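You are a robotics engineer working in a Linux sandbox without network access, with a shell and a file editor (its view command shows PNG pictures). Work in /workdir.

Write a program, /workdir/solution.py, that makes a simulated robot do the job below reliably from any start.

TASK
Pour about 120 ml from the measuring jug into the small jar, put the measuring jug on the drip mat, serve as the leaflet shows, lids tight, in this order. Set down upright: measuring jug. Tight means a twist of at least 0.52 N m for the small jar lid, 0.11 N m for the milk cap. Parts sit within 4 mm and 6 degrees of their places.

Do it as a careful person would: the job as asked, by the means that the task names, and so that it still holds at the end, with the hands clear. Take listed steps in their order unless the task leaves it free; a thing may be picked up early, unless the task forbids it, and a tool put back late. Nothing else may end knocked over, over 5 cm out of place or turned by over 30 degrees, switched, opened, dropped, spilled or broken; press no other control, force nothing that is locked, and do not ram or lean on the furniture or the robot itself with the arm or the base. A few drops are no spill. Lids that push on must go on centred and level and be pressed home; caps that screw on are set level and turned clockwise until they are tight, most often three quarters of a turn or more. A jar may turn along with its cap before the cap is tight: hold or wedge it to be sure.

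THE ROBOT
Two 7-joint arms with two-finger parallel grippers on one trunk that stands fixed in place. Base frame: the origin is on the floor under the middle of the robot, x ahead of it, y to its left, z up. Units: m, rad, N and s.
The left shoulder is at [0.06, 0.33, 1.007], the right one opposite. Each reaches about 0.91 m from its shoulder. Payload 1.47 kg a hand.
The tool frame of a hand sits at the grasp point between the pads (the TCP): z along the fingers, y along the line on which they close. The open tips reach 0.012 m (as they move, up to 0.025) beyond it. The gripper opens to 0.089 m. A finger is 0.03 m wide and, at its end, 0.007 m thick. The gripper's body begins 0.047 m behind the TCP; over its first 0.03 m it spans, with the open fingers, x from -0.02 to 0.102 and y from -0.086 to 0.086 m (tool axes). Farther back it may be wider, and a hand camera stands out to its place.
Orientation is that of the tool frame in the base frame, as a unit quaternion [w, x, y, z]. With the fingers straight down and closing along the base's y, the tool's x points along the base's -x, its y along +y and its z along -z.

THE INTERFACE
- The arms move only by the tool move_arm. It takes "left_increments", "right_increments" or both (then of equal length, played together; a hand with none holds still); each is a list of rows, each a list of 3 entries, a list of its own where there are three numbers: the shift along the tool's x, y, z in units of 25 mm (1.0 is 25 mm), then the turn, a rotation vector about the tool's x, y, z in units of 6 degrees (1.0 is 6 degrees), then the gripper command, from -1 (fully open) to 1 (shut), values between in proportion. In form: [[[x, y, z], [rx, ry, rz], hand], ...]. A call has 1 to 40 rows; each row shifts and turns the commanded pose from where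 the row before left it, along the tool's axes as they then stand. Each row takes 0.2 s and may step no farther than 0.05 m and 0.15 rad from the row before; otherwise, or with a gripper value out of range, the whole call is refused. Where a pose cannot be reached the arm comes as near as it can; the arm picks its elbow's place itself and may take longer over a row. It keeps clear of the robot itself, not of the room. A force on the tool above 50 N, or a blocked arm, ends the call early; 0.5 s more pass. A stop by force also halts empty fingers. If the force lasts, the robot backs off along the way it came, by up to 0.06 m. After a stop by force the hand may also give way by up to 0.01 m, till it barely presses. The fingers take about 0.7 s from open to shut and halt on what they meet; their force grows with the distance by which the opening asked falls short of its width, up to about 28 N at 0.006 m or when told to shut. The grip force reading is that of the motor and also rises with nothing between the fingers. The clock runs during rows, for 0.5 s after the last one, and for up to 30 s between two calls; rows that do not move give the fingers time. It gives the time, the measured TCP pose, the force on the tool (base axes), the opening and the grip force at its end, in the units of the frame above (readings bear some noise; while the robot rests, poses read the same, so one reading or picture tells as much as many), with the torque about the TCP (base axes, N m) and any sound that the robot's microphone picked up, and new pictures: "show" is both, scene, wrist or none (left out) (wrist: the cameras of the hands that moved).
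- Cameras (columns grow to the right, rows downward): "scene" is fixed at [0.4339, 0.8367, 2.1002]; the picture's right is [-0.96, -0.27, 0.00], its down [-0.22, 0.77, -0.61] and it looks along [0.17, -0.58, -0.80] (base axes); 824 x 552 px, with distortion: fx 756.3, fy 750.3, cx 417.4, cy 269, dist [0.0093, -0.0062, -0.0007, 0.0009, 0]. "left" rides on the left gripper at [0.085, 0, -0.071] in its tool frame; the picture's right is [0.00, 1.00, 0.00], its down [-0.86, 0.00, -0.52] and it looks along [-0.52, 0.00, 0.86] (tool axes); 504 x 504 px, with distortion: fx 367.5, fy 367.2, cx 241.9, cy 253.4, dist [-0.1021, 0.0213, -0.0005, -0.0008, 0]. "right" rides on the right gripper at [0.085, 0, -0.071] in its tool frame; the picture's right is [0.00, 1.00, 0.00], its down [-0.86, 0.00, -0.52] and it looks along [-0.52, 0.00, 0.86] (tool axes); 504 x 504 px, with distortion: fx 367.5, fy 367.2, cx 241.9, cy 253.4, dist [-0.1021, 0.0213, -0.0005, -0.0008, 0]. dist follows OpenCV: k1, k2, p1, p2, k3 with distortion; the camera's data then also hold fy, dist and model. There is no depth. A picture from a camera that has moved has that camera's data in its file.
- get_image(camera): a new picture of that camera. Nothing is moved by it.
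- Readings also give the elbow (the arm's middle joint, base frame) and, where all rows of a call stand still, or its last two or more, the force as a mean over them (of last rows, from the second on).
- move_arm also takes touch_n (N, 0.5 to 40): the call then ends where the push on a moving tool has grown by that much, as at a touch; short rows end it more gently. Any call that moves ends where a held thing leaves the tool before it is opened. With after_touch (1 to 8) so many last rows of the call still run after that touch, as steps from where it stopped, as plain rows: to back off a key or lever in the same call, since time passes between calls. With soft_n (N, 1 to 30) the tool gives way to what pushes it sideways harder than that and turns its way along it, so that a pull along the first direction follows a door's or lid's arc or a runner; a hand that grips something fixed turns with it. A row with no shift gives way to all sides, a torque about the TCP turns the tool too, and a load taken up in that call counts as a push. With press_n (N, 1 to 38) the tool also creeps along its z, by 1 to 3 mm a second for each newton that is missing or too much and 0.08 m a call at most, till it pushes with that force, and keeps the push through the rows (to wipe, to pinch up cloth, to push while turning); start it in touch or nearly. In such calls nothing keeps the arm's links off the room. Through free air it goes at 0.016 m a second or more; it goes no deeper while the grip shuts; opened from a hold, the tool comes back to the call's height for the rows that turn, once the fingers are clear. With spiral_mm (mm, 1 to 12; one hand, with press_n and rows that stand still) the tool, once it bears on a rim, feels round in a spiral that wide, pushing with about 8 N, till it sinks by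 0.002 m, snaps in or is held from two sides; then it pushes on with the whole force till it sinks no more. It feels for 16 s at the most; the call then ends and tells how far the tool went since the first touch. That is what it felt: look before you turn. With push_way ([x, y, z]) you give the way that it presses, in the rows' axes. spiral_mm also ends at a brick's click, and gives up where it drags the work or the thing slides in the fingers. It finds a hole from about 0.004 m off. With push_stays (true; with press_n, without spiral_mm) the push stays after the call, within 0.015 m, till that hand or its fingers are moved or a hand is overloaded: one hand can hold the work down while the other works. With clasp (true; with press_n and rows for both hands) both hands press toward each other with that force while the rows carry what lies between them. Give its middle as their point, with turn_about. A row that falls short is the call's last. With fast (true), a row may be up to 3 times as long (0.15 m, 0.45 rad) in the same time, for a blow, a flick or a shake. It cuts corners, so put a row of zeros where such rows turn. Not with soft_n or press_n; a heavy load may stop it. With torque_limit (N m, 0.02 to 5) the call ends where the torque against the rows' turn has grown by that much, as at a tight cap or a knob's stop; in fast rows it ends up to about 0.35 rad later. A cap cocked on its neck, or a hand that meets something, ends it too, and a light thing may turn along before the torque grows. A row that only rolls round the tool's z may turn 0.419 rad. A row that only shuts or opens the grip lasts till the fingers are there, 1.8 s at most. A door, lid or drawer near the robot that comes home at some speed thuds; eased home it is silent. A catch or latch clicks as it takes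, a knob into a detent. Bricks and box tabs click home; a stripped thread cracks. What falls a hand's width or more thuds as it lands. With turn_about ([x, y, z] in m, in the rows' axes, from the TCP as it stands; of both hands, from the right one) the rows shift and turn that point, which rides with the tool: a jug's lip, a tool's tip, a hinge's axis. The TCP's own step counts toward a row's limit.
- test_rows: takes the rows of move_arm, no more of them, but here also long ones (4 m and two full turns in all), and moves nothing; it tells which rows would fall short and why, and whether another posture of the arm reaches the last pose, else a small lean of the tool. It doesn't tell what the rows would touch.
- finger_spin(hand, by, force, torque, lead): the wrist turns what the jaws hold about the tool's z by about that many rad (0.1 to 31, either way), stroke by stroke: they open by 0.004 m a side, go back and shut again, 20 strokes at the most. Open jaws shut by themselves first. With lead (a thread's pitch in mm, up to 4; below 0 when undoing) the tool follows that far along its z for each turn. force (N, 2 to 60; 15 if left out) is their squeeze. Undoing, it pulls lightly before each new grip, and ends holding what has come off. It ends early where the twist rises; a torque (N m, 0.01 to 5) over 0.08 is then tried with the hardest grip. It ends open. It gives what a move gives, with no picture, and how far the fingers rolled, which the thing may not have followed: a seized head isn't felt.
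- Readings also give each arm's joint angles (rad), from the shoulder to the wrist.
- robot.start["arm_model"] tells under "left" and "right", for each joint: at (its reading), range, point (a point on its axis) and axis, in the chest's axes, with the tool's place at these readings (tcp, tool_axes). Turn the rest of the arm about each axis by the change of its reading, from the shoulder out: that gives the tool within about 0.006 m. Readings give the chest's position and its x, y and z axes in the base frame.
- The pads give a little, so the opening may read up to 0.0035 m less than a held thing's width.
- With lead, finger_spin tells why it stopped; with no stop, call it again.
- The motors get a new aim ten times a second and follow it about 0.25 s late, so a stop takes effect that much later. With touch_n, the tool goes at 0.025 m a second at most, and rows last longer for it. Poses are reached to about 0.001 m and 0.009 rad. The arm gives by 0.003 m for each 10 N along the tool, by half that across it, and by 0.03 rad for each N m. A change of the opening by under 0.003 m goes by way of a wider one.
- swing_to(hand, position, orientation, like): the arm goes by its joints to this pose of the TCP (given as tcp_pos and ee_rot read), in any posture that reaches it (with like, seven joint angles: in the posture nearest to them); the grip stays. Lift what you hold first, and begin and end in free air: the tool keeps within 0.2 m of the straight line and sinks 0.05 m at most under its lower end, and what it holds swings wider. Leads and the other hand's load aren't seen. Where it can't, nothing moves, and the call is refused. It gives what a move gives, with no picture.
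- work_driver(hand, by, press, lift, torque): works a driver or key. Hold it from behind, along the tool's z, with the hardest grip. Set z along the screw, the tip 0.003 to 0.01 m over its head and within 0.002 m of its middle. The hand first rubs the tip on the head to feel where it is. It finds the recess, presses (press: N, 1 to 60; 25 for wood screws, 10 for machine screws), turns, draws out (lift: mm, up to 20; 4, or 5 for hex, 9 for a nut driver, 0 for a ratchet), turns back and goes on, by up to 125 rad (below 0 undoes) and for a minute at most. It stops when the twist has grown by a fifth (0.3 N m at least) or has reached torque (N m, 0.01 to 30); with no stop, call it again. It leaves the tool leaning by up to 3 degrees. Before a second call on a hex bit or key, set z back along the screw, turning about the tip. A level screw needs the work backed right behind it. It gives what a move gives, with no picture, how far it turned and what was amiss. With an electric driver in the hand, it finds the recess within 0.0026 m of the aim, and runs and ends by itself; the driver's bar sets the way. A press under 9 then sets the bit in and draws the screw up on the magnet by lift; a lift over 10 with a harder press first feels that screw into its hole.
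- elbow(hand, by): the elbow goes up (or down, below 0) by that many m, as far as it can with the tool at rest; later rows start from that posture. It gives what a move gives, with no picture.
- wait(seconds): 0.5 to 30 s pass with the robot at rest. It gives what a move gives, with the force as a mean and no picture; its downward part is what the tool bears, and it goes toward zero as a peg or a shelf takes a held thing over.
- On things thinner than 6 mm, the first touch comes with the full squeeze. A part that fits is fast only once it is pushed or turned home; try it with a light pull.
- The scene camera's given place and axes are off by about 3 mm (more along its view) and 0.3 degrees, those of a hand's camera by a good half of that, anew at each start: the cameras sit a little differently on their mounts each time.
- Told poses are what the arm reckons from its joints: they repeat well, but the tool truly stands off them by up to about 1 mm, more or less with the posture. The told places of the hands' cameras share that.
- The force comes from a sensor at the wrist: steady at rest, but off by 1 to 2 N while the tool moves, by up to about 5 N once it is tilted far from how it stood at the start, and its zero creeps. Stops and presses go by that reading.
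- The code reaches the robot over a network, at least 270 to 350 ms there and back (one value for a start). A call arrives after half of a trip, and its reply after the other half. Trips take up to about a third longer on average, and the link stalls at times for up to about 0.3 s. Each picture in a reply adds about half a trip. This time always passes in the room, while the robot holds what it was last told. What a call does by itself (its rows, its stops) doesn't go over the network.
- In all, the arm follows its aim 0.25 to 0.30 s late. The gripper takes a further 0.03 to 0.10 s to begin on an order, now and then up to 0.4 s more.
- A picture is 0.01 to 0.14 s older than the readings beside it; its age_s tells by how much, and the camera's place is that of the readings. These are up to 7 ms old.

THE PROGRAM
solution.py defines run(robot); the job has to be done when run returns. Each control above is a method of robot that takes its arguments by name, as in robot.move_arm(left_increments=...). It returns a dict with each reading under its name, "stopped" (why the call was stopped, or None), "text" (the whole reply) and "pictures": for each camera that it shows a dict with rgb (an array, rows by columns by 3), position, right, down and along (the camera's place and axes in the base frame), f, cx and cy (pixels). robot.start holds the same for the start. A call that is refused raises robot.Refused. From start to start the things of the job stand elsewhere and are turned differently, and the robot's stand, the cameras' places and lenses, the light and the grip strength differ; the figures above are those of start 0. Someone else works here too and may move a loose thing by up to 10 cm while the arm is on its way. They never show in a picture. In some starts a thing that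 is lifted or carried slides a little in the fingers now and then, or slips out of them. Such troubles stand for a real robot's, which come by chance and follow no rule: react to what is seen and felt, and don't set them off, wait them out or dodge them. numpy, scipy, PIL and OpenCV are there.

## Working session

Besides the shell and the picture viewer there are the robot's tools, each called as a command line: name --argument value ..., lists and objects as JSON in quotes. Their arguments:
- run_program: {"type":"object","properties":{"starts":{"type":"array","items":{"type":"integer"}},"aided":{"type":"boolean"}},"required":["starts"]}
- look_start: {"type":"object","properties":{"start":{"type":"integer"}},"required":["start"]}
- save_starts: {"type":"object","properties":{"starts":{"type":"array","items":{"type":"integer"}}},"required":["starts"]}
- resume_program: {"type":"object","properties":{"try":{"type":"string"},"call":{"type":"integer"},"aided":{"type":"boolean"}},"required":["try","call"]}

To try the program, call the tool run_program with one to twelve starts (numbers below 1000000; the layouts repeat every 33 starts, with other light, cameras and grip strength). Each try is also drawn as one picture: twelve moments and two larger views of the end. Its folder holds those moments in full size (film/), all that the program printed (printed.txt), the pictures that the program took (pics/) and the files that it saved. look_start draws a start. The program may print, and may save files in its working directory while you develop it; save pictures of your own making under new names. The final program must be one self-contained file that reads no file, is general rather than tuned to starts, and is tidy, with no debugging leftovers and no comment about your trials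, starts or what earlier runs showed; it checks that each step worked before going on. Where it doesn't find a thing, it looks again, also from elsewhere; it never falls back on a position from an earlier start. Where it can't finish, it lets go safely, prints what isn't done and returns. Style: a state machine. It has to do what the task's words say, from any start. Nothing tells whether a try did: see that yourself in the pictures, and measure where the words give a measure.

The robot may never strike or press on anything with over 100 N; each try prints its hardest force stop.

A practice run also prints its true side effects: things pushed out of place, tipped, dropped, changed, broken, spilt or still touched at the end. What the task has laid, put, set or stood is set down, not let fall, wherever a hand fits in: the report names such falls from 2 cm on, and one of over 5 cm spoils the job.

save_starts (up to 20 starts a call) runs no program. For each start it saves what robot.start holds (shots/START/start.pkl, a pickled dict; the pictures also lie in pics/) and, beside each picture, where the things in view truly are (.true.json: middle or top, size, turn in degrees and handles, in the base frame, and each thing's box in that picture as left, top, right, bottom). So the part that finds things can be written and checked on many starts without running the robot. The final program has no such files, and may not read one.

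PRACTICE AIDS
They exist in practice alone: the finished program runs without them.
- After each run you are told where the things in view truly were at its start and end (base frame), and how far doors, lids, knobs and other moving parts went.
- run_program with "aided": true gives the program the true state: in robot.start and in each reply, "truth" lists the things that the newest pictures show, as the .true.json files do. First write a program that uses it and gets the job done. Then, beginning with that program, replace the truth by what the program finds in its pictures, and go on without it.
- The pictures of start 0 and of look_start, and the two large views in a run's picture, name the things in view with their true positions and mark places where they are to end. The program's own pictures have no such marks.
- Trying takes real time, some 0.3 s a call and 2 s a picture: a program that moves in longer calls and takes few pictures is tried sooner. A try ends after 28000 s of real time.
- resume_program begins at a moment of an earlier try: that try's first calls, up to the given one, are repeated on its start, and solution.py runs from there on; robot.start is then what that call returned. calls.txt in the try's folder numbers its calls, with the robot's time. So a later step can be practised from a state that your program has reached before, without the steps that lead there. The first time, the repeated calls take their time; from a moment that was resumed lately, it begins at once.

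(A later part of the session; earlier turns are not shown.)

run_program --starts '[4,10,2,6,5,22]' --aided true

```text
start 4: the program ran to its end; ended at 824 s after 305 calls; force stops 0; side effects: jug is still touched; picture: runs/012_start4/film.png
truly, at the start (base frame, m): measuring jug middle [0.778, 0.0, 0.961], turned -101.0 degrees; small jar middle [0.531, -0.326, 0.951], turned -134.0 degrees; drip mat middle [0.566, -0.194, 0.903], turned -177.0 degrees; little milk bottle middle [0.375, -0.057, 0.937], turned -49.0 degrees; syrup vial middle [0.502, 0.13, 0.939], turned -73.0 degrees; steel straw middle [0.473, -0.053, 0.988], turned -91.0 degrees; wooden stirrer middle [0.473, -0.093, 0.983], turned -91.0 degrees; order tag middle [0.474, 0.029, 0.931], turned -91.0 degrees; small jar lid middle [0.542, -0.315, 0.998], turned -134.0 degrees; milk cap middle [0.53, 0.409, 0.907], turned 96.0 degrees; vial cork middle [0.372, 0.244, 0.91], turned -58.0 degrees; pump collar middle [0.41, -0.15, 0.909], turned -84.0 degrees; garnish holder middle [0.475, 0.111, 0.915], turned -91.0 degrees; waffle heat dial middle [0.632, -0.269, 0.964], turned to 0.0 degrees (shut 0.0, open 210.0)
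truly, at the end (base frame, m): measuring jug middle [0.305, 0.024, 1.0], turned -153.0 degrees; small jar middle [0.37, 0.061, 0.951], turned 151.0 degrees; drip mat middle [0.566, -0.194, 0.903], turned -177.0 degrees; little milk bottle middle [0.375, -0.057, 0.937], turned -49.0 degrees; syrup vial middle [0.502, 0.13, 0.939], turned -73.0 degrees; steel straw middle [0.473, -0.053, 0.988], turned -91.0 degrees; wooden stirrer middle [0.473, -0.093, 0.983], turned -91.0 degrees; order tag middle [0.474, 0.029, 0.931], turned -91.0 degrees; small jar lid middle [0.413, 0.419, 0.907], turned 147.0 degrees; milk cap middle [0.53, 0.409, 0.907], turned 96.0 degrees; vial cork middle [0.372, 0.244, 0.91], turned -58.0 degrees; pump collar middle [0.41, -0.15, 0.909], turned -84.0 degrees; garnish holder middle [0.475, 0.111, 0.915], turned -91.0 degrees; serving board middle [0.615, 0.08, 0.913], turned -90.0 degrees
truly, parts that move: waffle heat dial turns from 0 (shut) to 210 (open) degrees: 0 at the start, 0 to 0 on the way, 0 at the end; blender speed dial turns from 0 (shut) to 120 (open) degrees: 0 at the start, 0 to 0 on the way, 0 at the end; pulse key slides from 0 (shut) to 2 (open) mm: -0 at the start, -0 to -0 on the way, -0 at the end; frothing disc turns from 0 (shut) to 360 (open) degrees: 0 at the start, 0 to 0 on the way, 0 at the end; waffle iron lid turns from 0 (shut) to 86 (open) degrees: -0 at the start, -0 to -0 on the way, -0 at the end; top counter unit drawer slides from 0 (shut) to 475 (open) mm: 0 at the start, 0 to 0 on the way, 0 at the end
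[#44 pic13] open_jar: the closed jar is in doubt: it has moved
[#57 pic16] open_jar: the closed jar is in doubt: it has moved
[#70 pic19] open_jar: the closed jar is in doubt: it has moved
[#82 pic22] open_jar: the closed jar is in doubt: it has moved
[#94 pic25] open_jar: the closed jar is in doubt: it has moved
[#167 pic35] pour: the small jar is in doubt: it seems to be elsewhere
[#199 pic44] pour: the small jar is in doubt: it was not found
[#220 pic50] pour: the small jar is in doubt: it was not found
[#240 pic56] pour: the small jar is in doubt: it was not found
[#261 pic62] pour: the small jar is in doubt: it was not found
[#282 pic68] pour: the small jar is in doubt: it was not found
[#303 pic74] pour: the small jar is in doubt: it was not found
[#303 pic74] standing down: the left arm found no way to put the measuring jug down
[#305 pic74] Not done: pouring, jug on the mat, small jar, jar lid, milk bottle, milk cap, syrup vial, cork, straw, stirrer, order tag

start 10: the program ran to its end; ended at 859 s after 406 calls; force stops 0; side effects: none; picture: runs/012_start10/film.png
truly, at the start (base frame, m): measuring jug middle [0.824, 0.113, 0.961], turned -165.0 degrees; small jar middle [0.511, -0.285, 0.951], turned 177.0 degrees; drip mat middle [0.53, -0.13, 0.903], turned 72.0 degrees; little milk bottle middle [0.571, 0.405, 0.937], turned 120.0 degrees; syrup vial middle [0.469, 0.404, 0.939], turned 86.0 degrees; steel straw middle [0.48, 0.056, 0.988], turned -90.0 degrees; wooden stirrer middle [0.48, 0.016, 0.983], turned -90.0 degrees; order tag middle [0.48, 0.138, 0.931], turned -90.0 degrees; small jar lid middle [0.526, -0.286, 0.998], turned 177.0 degrees; milk cap middle [0.563, 0.543, 0.907], turned -123.0 degrees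; vial cork middle [0.392, 0.408, 0.91], turned 24.0 degrees; pump collar middle [0.41, -0.05, 0.909], turned -84.0 degrees; garnish holder middle [0.48, 0.22, 0.915], turned -90.0 degrees; waffle heat dial middle [0.632, -0.169, 0.964], turned to 0.0 degrees (shut 0.0, open 210.0)
truly, at the end (base frame, m): measuring jug middle [0.522, -0.144, 0.965], turned -125.0 degrees; small jar middle [0.609, 0.257, 0.965], turned -117.0 degrees; drip mat middle [0.53, -0.13, 0.903], turned 72.0 degrees; little milk bottle middle [0.571, 0.405, 0.937], turned 120.0 degrees; syrup vial middle [0.469, 0.404, 0.939], turned 86.0 degrees; steel straw middle [0.48, 0.056, 0.988], turned -90.0 degrees; wooden stirrer middle [0.481, 0.021, 0.983], turned -90.0 degrees; order tag middle [0.48, 0.138, 0.931], turned -90.0 degrees; small jar lid middle [0.616, 0.271, 1.012], turned 72.0 degrees; milk cap middle [0.563, 0.543, 0.907], turned -123.0 degrees; vial cork middle [0.392, 0.408, 0.91], turned 24.0 degrees
truly, parts that move: waffle heat dial turns from 0 (shut) to 210 (open) degrees: 0 at the start, 0 to 0 on the way, 0 at the end; blender speed dial turns from 0 (shut) to 120 (open) degrees: 0 at the start, 0 to 0 on the way, 0 at the end; pulse key slides from 0 (shut) to 2 (open) mm: -0 at the start, -0 to -0 on the way, -0 at the end; frothing disc turns from 0 (shut) to 360 (open) degrees: 0 at the start, 0 to 0 on the way, 0 at the end; waffle iron lid turns from 0 (shut) to 86 (open) degrees: -0 at the start, -0 to -0 on the way, -0 at the end; top counter unit drawer slides from 0 (shut) to 475 (open) mm: 0 at the start, 0 to 0 on the way, 0 at the end; blender hood turns from 0 (shut) to 98 (open) degrees: -0 at the start, -0 to -0 on the way, -0 at the end; second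 counter unit drawer slides from 0 (shut) to 475 (open) mm: 0 at the start, 0 to 0 on the way, 0 at the end
[#297 pic49] tighten_lid: the closed jar is in doubt: it was not found
[#315 pic55] tighten_lid: the closed jar is in doubt: it was not found
[#333 pic61] tighten_lid: the closed jar is in doubt: it was not found
[#351 pic67] tighten_lid: the closed jar is in doubt: it was not found
[#369 pic73] tighten_lid: the closed jar is in doubt: it was not found
[#387 pic79] tighten_lid: the closed jar is in doubt: it was not found
[#405 pic85] tighten_lid: the closed jar is in doubt: it was not found
[#406 pic85] Not done: small jar, jar lid, milk bottle, milk cap, syrup vial, cork, straw, stirrer, order tag

start 2: the program ran to its end; ended at 826 s after 445 calls; force stops 0; side effects: none; picture: runs/012_start2/film.png
truly, at the start (base frame, m): measuring jug middle [0.809, 0.095, 0.961], turned -31.0 degrees; small jar middle [0.468, -0.368, 0.951], turned 87.0 degrees; drip mat middle [0.59, -0.195, 0.903], turned -90.0 degrees; little milk bottle middle [0.508, 0.128, 0.945], turned 72.0 degrees; syrup vial middle [0.474, -0.212, 0.931], turned -53.0 degrees; steel straw middle [0.48, -0.094, 0.988], turned -90.0 degrees; wooden stirrer middle [0.48, -0.134, 0.983], turned -90.0 degrees; order tag middle [0.48, -0.012, 0.931], turned -90.0 degrees; small jar lid middle [0.467, -0.384, 0.998], turned 87.0 degrees; vial cork middle [0.422, -0.026, 0.91], turned 122.0 degrees; garnish holder middle [0.48, 0.07, 0.915], turned -90.0 degrees; serving board middle [0.615, 0.03, 0.913], turned -90.0 degrees; pump collar middle [0.41, -0.2, 0.909], turned -84.0 degrees; waffle heat dial middle [0.632, -0.319, 0.964], turned to 0.0 degrees (shut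 0.0, open 210.0)
truly, at the end (base frame, m): measuring jug middle [0.575, -0.2, 0.965], turned -165.0 degrees; small jar middle [0.621, 0.105, 0.965], turned -71.0 degrees; drip mat middle [0.59, -0.195, 0.903], turned -90.0 degrees; little milk bottle middle [0.508, 0.128, 0.945], turned 72.0 degrees; syrup vial middle [0.474, -0.212, 0.931], turned -53.0 degrees; steel straw middle [0.48, -0.094, 0.988], turned -90.0 degrees; wooden stirrer middle [0.48, -0.134, 0.983], turned -90.0 degrees; order tag middle [0.48, -0.012, 0.931], turned -90.0 degrees; small jar lid middle [0.616, 0.119, 1.012], turned 113.0 degrees; milk cap middle [0.449, 0.401, 0.907], turned -157.0 degrees; vial cork middle [0.422, -0.026, 0.91], turned 122.0 degrees; jar lid middle [0.589, 0.564, 1.026], turned 117.0 degrees
truly, parts that move: waffle heat dial turns from 0 (shut) to 210 (open) degrees: 0 at the start, 0 to 0 on the way, 0 at the end; blender speed dial turns from 0 (shut) to 120 (open) degrees: 0 at the start, 0 to 0 on the way, 0 at the end; waffle iron lid turns from 0 (shut) to 86 (open) degrees: -0 at the start, -0 to -0 on the way, -0 at the end; top counter unit drawer slides from 0 (shut) to 475 (open) mm: 0 at the start, 0 to 0 on the way, 0 at the end; second counter unit drawer slides from 0 (shut) to 475 (open) mm: 0 at the start, 0 to 0 on the way, 0 at the end; frothing disc turns from 0 (shut) to 360 (open) degrees: 0 at the start, 0 to 0 on the way, 0 at the end; pulse key slides from 0 (shut) to 2 (open) mm: -0 at the start, -0 to -0 on the way, -0 at the end; drive coupling turns from 0 (shut) to 360 (open) degrees: 0 at the start, 0 to 0 on the way, 0 at the end
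[#169 pic37] put_jug_on_mat: the measuring jug is in doubt: it has moved
[#325 pic57] tighten_lid: the closed jar is in doubt: it was not found
[#344 pic63] tighten_lid: the closed jar is in doubt: it was not found
[#364 pic69] tighten_lid: the closed jar is in doubt: it was not found
[#384 pic75] tighten_lid: the closed jar is in doubt: it was not found
[#404 pic81] tighten_lid: the closed jar is in doubt: it was not found
[#424 pic87] tighten_lid: the closed jar is in doubt: it was not found
[#444 pic93] tighten_lid: the closed jar is in doubt: it was not found
[#445 pic93] Not done: small jar, jar lid, milk bottle, milk cap, syrup vial, cork, straw, stirrer, order tag

start 6: the program ran to its end; ended at 766 s after 319 calls; force stops 0; side effects: none; picture: runs/012_start6/film.png
truly, at the start (base frame, m): measuring jug middle [0.822, 0.258, 0.961], turned -67.0 degrees; small jar middle [0.461, -0.141, 0.951], turned 154.0 degrees; drip mat middle [0.632, -0.063, 0.903], turned -86.0 degrees; little milk bottle middle [0.547, 0.493, 0.92], turned 165.0 degrees; syrup vial middle [0.401, 0.178, 0.914], turned 81.0 degrees; steel straw middle [0.453, 0.051, 0.988], turned -99.0 degrees; wooden stirrer middle [0.446, 0.012, 0.983], turned -99.0 degrees; order tag middle [0.466, 0.132, 0.931], turned -99.0 degrees; small jar lid middle [0.475, -0.148, 0.998], turned 154.0 degrees; milk cap middle [0.464, 0.342, 0.913], turned -113.0 degrees; vial cork middle [0.569, 0.071, 0.91], turned 170.0 degrees; pump collar middle [0.46, -0.05, 0.909], turned -84.0 degrees; garnish holder middle [0.48, 0.213, 0.915], turned -99.0 degrees; waffle heat dial middle [0.682, -0.169, 0.964], turned to 0.0 degrees (shut 0.0, open 210.0)
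truly, at the end (base frame, m): measuring jug middle [0.822, 0.258, 0.961], turned -67.0 degrees; small jar middle [0.389, 0.083, 0.025], turned -2.0 degrees; drip mat middle [0.632, -0.063, 0.903], turned -86.0 degrees; little milk bottle middle [0.547, 0.493, 0.92], turned 165.0 degrees; syrup vial middle [0.401, 0.178, 0.914], turned 81.0 degrees; steel straw middle [0.453, 0.051, 0.988], turned -99.0 degrees; wooden stirrer middle [0.446, 0.012, 0.983], turned -99.0 degrees; order tag middle [0.466, 0.132, 0.931], turned -99.0 degrees; small jar lid middle [0.377, 0.13, 0.032], turned -2.0 degrees; milk cap middle [0.464, 0.342, 0.913], turned -113.0 degrees; vial cork middle [0.569, 0.071, 0.91], turned 170.0 degrees
truly, parts that move: waffle heat dial turns from 0 (shut) to 210 (open) degrees: 0 at the start, 0 to 0 on the way, 0 at the end; blender speed dial turns from 0 (shut) to 120 (open) degrees: 0 at the start, 0 to 0 on the way, 0 at the end; pulse key slides from 0 (shut) to 2 (open) mm: -0 at the start, -0 to -0 on the way, -0 at the end; frothing disc turns from 0 (shut) to 360 (open) degrees: 0 at the start, 0 to 0 on the way, 0 at the end; waffle iron lid turns from 0 (shut) to 86 (open) degrees: -0 at the start, -0 to -0 on the way, -0 at the end; top counter unit drawer slides from 0 (shut) to 475 (open) mm: 0 at the start, 0 to 0 on the way, 0 at the end; second counter unit drawer slides from 0 (shut) to 475 (open) mm: 0 at the start, 0 to 0 on the way, 0 at the end; blender hood turns from 0 (shut) to 98 (open) degrees: -0 at the start, -0 to -0 on the way, -0 at the end
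[#70 pic21] open_jar: the closed jar is in doubt: it is not seen in its place
[#112 pic33] open_jar: the closed jar is in doubt: it was not found
[#153 pic45] open_jar: the closed jar is in doubt: it was not found
[#194 pic57] open_jar: the closed jar is in doubt: it was not found
[#235 pic69] open_jar: the closed jar is in doubt: it was not found
[#276 pic81] open_jar: the closed jar is in doubt: it was not found
[#317 pic93] open_jar: the closed jar is in doubt: it was not found
[#319 pic93] Not done: pouring, jug on the mat, small jar, jar lid, milk bottle, milk cap, syrup vial, cork, straw, stirrer, order tag

start 5: the program ran to its end; ended at 280 s after 121 calls; force stops 0; side effects: none; picture: runs/012_start5/film.png
truly, at the start (base frame, m): measuring jug middle [0.804, 0.215, 0.961], turned 136.0 degrees; small jar middle [0.417, -0.288, 0.951], turned -53.0 degrees; drip mat middle [0.804, 0.049, 0.903], turned 94.0 degrees; little milk bottle middle [0.379, 0.126, 0.937], turned 178.0 degrees; syrup vial middle [0.528, 0.206, 0.931], turned -90.0 degrees; steel straw middle [0.472, 0.002, 0.988], turned -90.0 degrees; wooden stirrer middle [0.472, -0.038, 0.983], turned -90.0 degrees; order tag middle [0.472, 0.084, 0.931], turned -90.0 degrees; small jar lid middle [0.408, -0.276, 0.998], turned -53.0 degrees; milk cap middle [0.556, 0.396, 0.907], turned 56.0 degrees; vial cork middle [0.538, 0.154, 0.91], turned 11.0 degrees; pump collar middle [0.41, -0.1, 0.909], turned -84.0 degrees; garnish holder middle [0.473, 0.166, 0.915], turned -90.0 degrees; waffle heat dial middle [0.632, -0.219, 0.964], turned to 0.0 degrees (shut 0.0, open 210.0); serving board middle [0.615, 0.13, 0.913], turned -90.0 degrees
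truly, at the end (base frame, m): measuring jug middle [0.804, 0.215, 0.961], turned 136.0 degrees; small jar middle [0.371, -0.035, 0.951], turned -106.0 degrees; drip mat middle [0.804, 0.049, 0.903], turned 94.0 degrees; little milk bottle middle [0.379, 0.126, 0.937], turned 178.0 degrees; syrup vial middle [0.528, 0.206, 0.931], turned -90.0 degrees; steel straw middle [0.472, 0.002, 0.988], turned -90.0 degrees; wooden stirrer middle [0.472, -0.038, 0.983], turned -90.0 degrees; order tag middle [0.472, 0.084, 0.931], turned -90.0 degrees; small jar lid middle [0.375, -0.02, 0.998], turned -106.0 degrees; milk cap middle [0.556, 0.396, 0.907], turned 56.0 degrees; vial cork middle [0.538, 0.154, 0.91], turned 11.0 degrees
truly, parts that move: waffle heat dial turns from 0 (shut) to 210 (open) degrees: 0 at the start, 0 to 0 on the way, 0 at the end; blender speed dial turns from 0 (shut) to 120 (open) degrees: 0 at the start, 0 to 0 on the way, 0 at the end; pulse key slides from 0 (shut) to 2 (open) mm: -0 at the start, -0 to -0 on the way, -0 at the end; frothing disc turns from 0 (shut) to 360 (open) degrees: 0 at the start, 0 to 0 on the way, 0 at the end; drive coupling turns from 0 (shut) to 360 (open) degrees: 0 at the start, 0 to 0 on the way, 0 at the end; waffle iron lid turns from 0 (shut) to 86 (open) degrees: -0 at the start, -0 to -0 on the way, -0 at the end; top counter unit drawer slides from 0 (shut) to 475 (open) mm: 0 at the start, 0 to 0 on the way, 0 at the end; second counter unit drawer slides from 0 (shut) to 475 (open) mm: 0 at the start, 0 to 0 on the way, 0 at the end
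[#59 pic17] open_jar: the closed jar is in doubt: it has moved
[#70 pic20] open_jar: the closed jar is in doubt: it has moved
[#80 pic23] open_jar: the closed jar is in doubt: it has moved
[#90 pic26] open_jar: the closed jar is in doubt: it has moved
[#100 pic29] open_jar: the closed jar is in doubt: it has moved
[#110 pic32] open_jar: the closed jar is in doubt: it has moved
[#120 pic35] open_jar: the closed jar is in doubt: it has moved
[#121 pic35] Not done: pouring, jug on the mat, small jar, jar lid, milk bottle, milk cap, syrup vial, cork, straw, stirrer, order tag

start 22: the program ran to its end; ended at 984 s after 453 calls; force stops 0; side effects: none; picture: runs/012_start22/film.png
truly, at the start (base frame, m): measuring jug middle [0.795, 0.126, 0.961], turned 145.0 degrees; small jar middle [0.519, -0.228, 0.951], turned -103.0 degrees; drip mat middle [0.526, -0.084, 0.903], turned -2.0 degrees; little milk bottle middle [0.391, 0.265, 0.937], turned -42.0 degrees; syrup vial middle [0.541, 0.072, 0.93], turned 45.0 degrees; steel straw middle [0.48, 0.056, 0.988], turned -90.0 degrees; wooden stirrer middle [0.48, 0.016, 0.983], turned -90.0 degrees; order tag middle [0.48, 0.138, 0.931], turned -90.0 degrees; small jar lid middle [0.523, -0.213, 0.998], turned -103.0 degrees; milk cap middle [0.571, 0.429, 0.907], turned -18.0 degrees; vial cork middle [0.526, 0.135, 0.91], turned 159.0 degrees; garnish holder middle [0.48, 0.22, 0.915], turned -90.0 degrees; pump collar middle [0.41, -0.05, 0.909], turned -84.0 degrees; waffle heat dial middle [0.632, -0.169, 0.964], turned to 0.0 degrees (shut 0.0, open 210.0); serving board middle [0.615, 0.18, 0.913], turned -90.0 degrees
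truly, at the end (base frame, m): measuring jug middle [0.541, -0.07, 0.965], turned 63.0 degrees; small jar middle [0.611, 0.256, 0.965], turned -113.0 degrees; drip mat middle [0.526, -0.084, 0.903], turned -2.0 degrees; little milk bottle middle [0.391, 0.265, 0.937], turned -42.0 degrees; syrup vial middle [0.541, 0.072, 0.93], turned 47.0 degrees; steel straw middle [0.48, 0.056, 0.988], turned -90.0 degrees; wooden stirrer middle [0.48, 0.016, 0.983], turned -90.0 degrees; order tag middle [0.48, 0.138, 0.931], turned -90.0 degrees; small jar lid middle [0.617, 0.27, 1.012], turned 52.0 degrees; milk cap middle [0.571, 0.429, 0.907], turned -18.0 degrees; vial cork middle [0.526, 0.135, 0.91], turned 159.0 degrees
truly, parts that move: waffle heat dial turns from 0 (shut) to 210 (open) degrees: 0 at the start, 0 to 0 on the way, 0 at the end; blender speed dial turns from 0 (shut) to 120 (open) degrees: 0 at the start, 0 to 0 on the way, 0 at the end; pulse key slides from 0 (shut) to 2 (open) mm: -0 at the start, -0 to -0 on the way, -0 at the end; frothing disc turns from 0 (shut) to 360 (open) degrees: 0 at the start, 0 to 0 on the way, 0 at the end; waffle iron lid turns from 0 (shut) to 86 (open) degrees: -0 at the start, -0 to -0 on the way, -0 at the end; top counter unit drawer slides from 0 (shut) to 475 (open) mm: 0 at the start, 0 to 0 on the way, 0 at the end; second counter unit drawer slides from 0 (shut) to 475 (open) mm: 0 at the start, 0 to 0 on the way, 0 at the end; blender hood turns from 0 (shut) to 98 (open) degrees: -0 at the start, -0 to -0 on the way, -0 at the end
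[#40 pic12] stage_jar: the right hand was stopped: stopped in row 5 (right hand): the held thing left the tool; the commanded pose is now the measured one
[#201 pic43] put_jug_on_mat: the left arm found no way to put the measuring jug down
[#344 pic57] tighten_lid: the closed jar is in doubt: it has moved
[#362 pic63] tighten_lid: the closed jar is in doubt: it was not found
[#380 pic69] tighten_lid: the closed jar is in doubt: it was not found
[#398 pic75] tighten_lid: the closed jar is in doubt: it was not found
[#416 pic81] tighten_lid: the closed jar is in doubt: it was not found
[#434 pic87] tighten_lid: the closed jar is in doubt: it was not found
[#452 pic93] tighten_lid: the closed jar is in doubt: it was not found
[#453 pic93] Not done: small jar, jar lid, milk bottle, milk cap, syrup vial, cork, straw, stirrer, order tag
```

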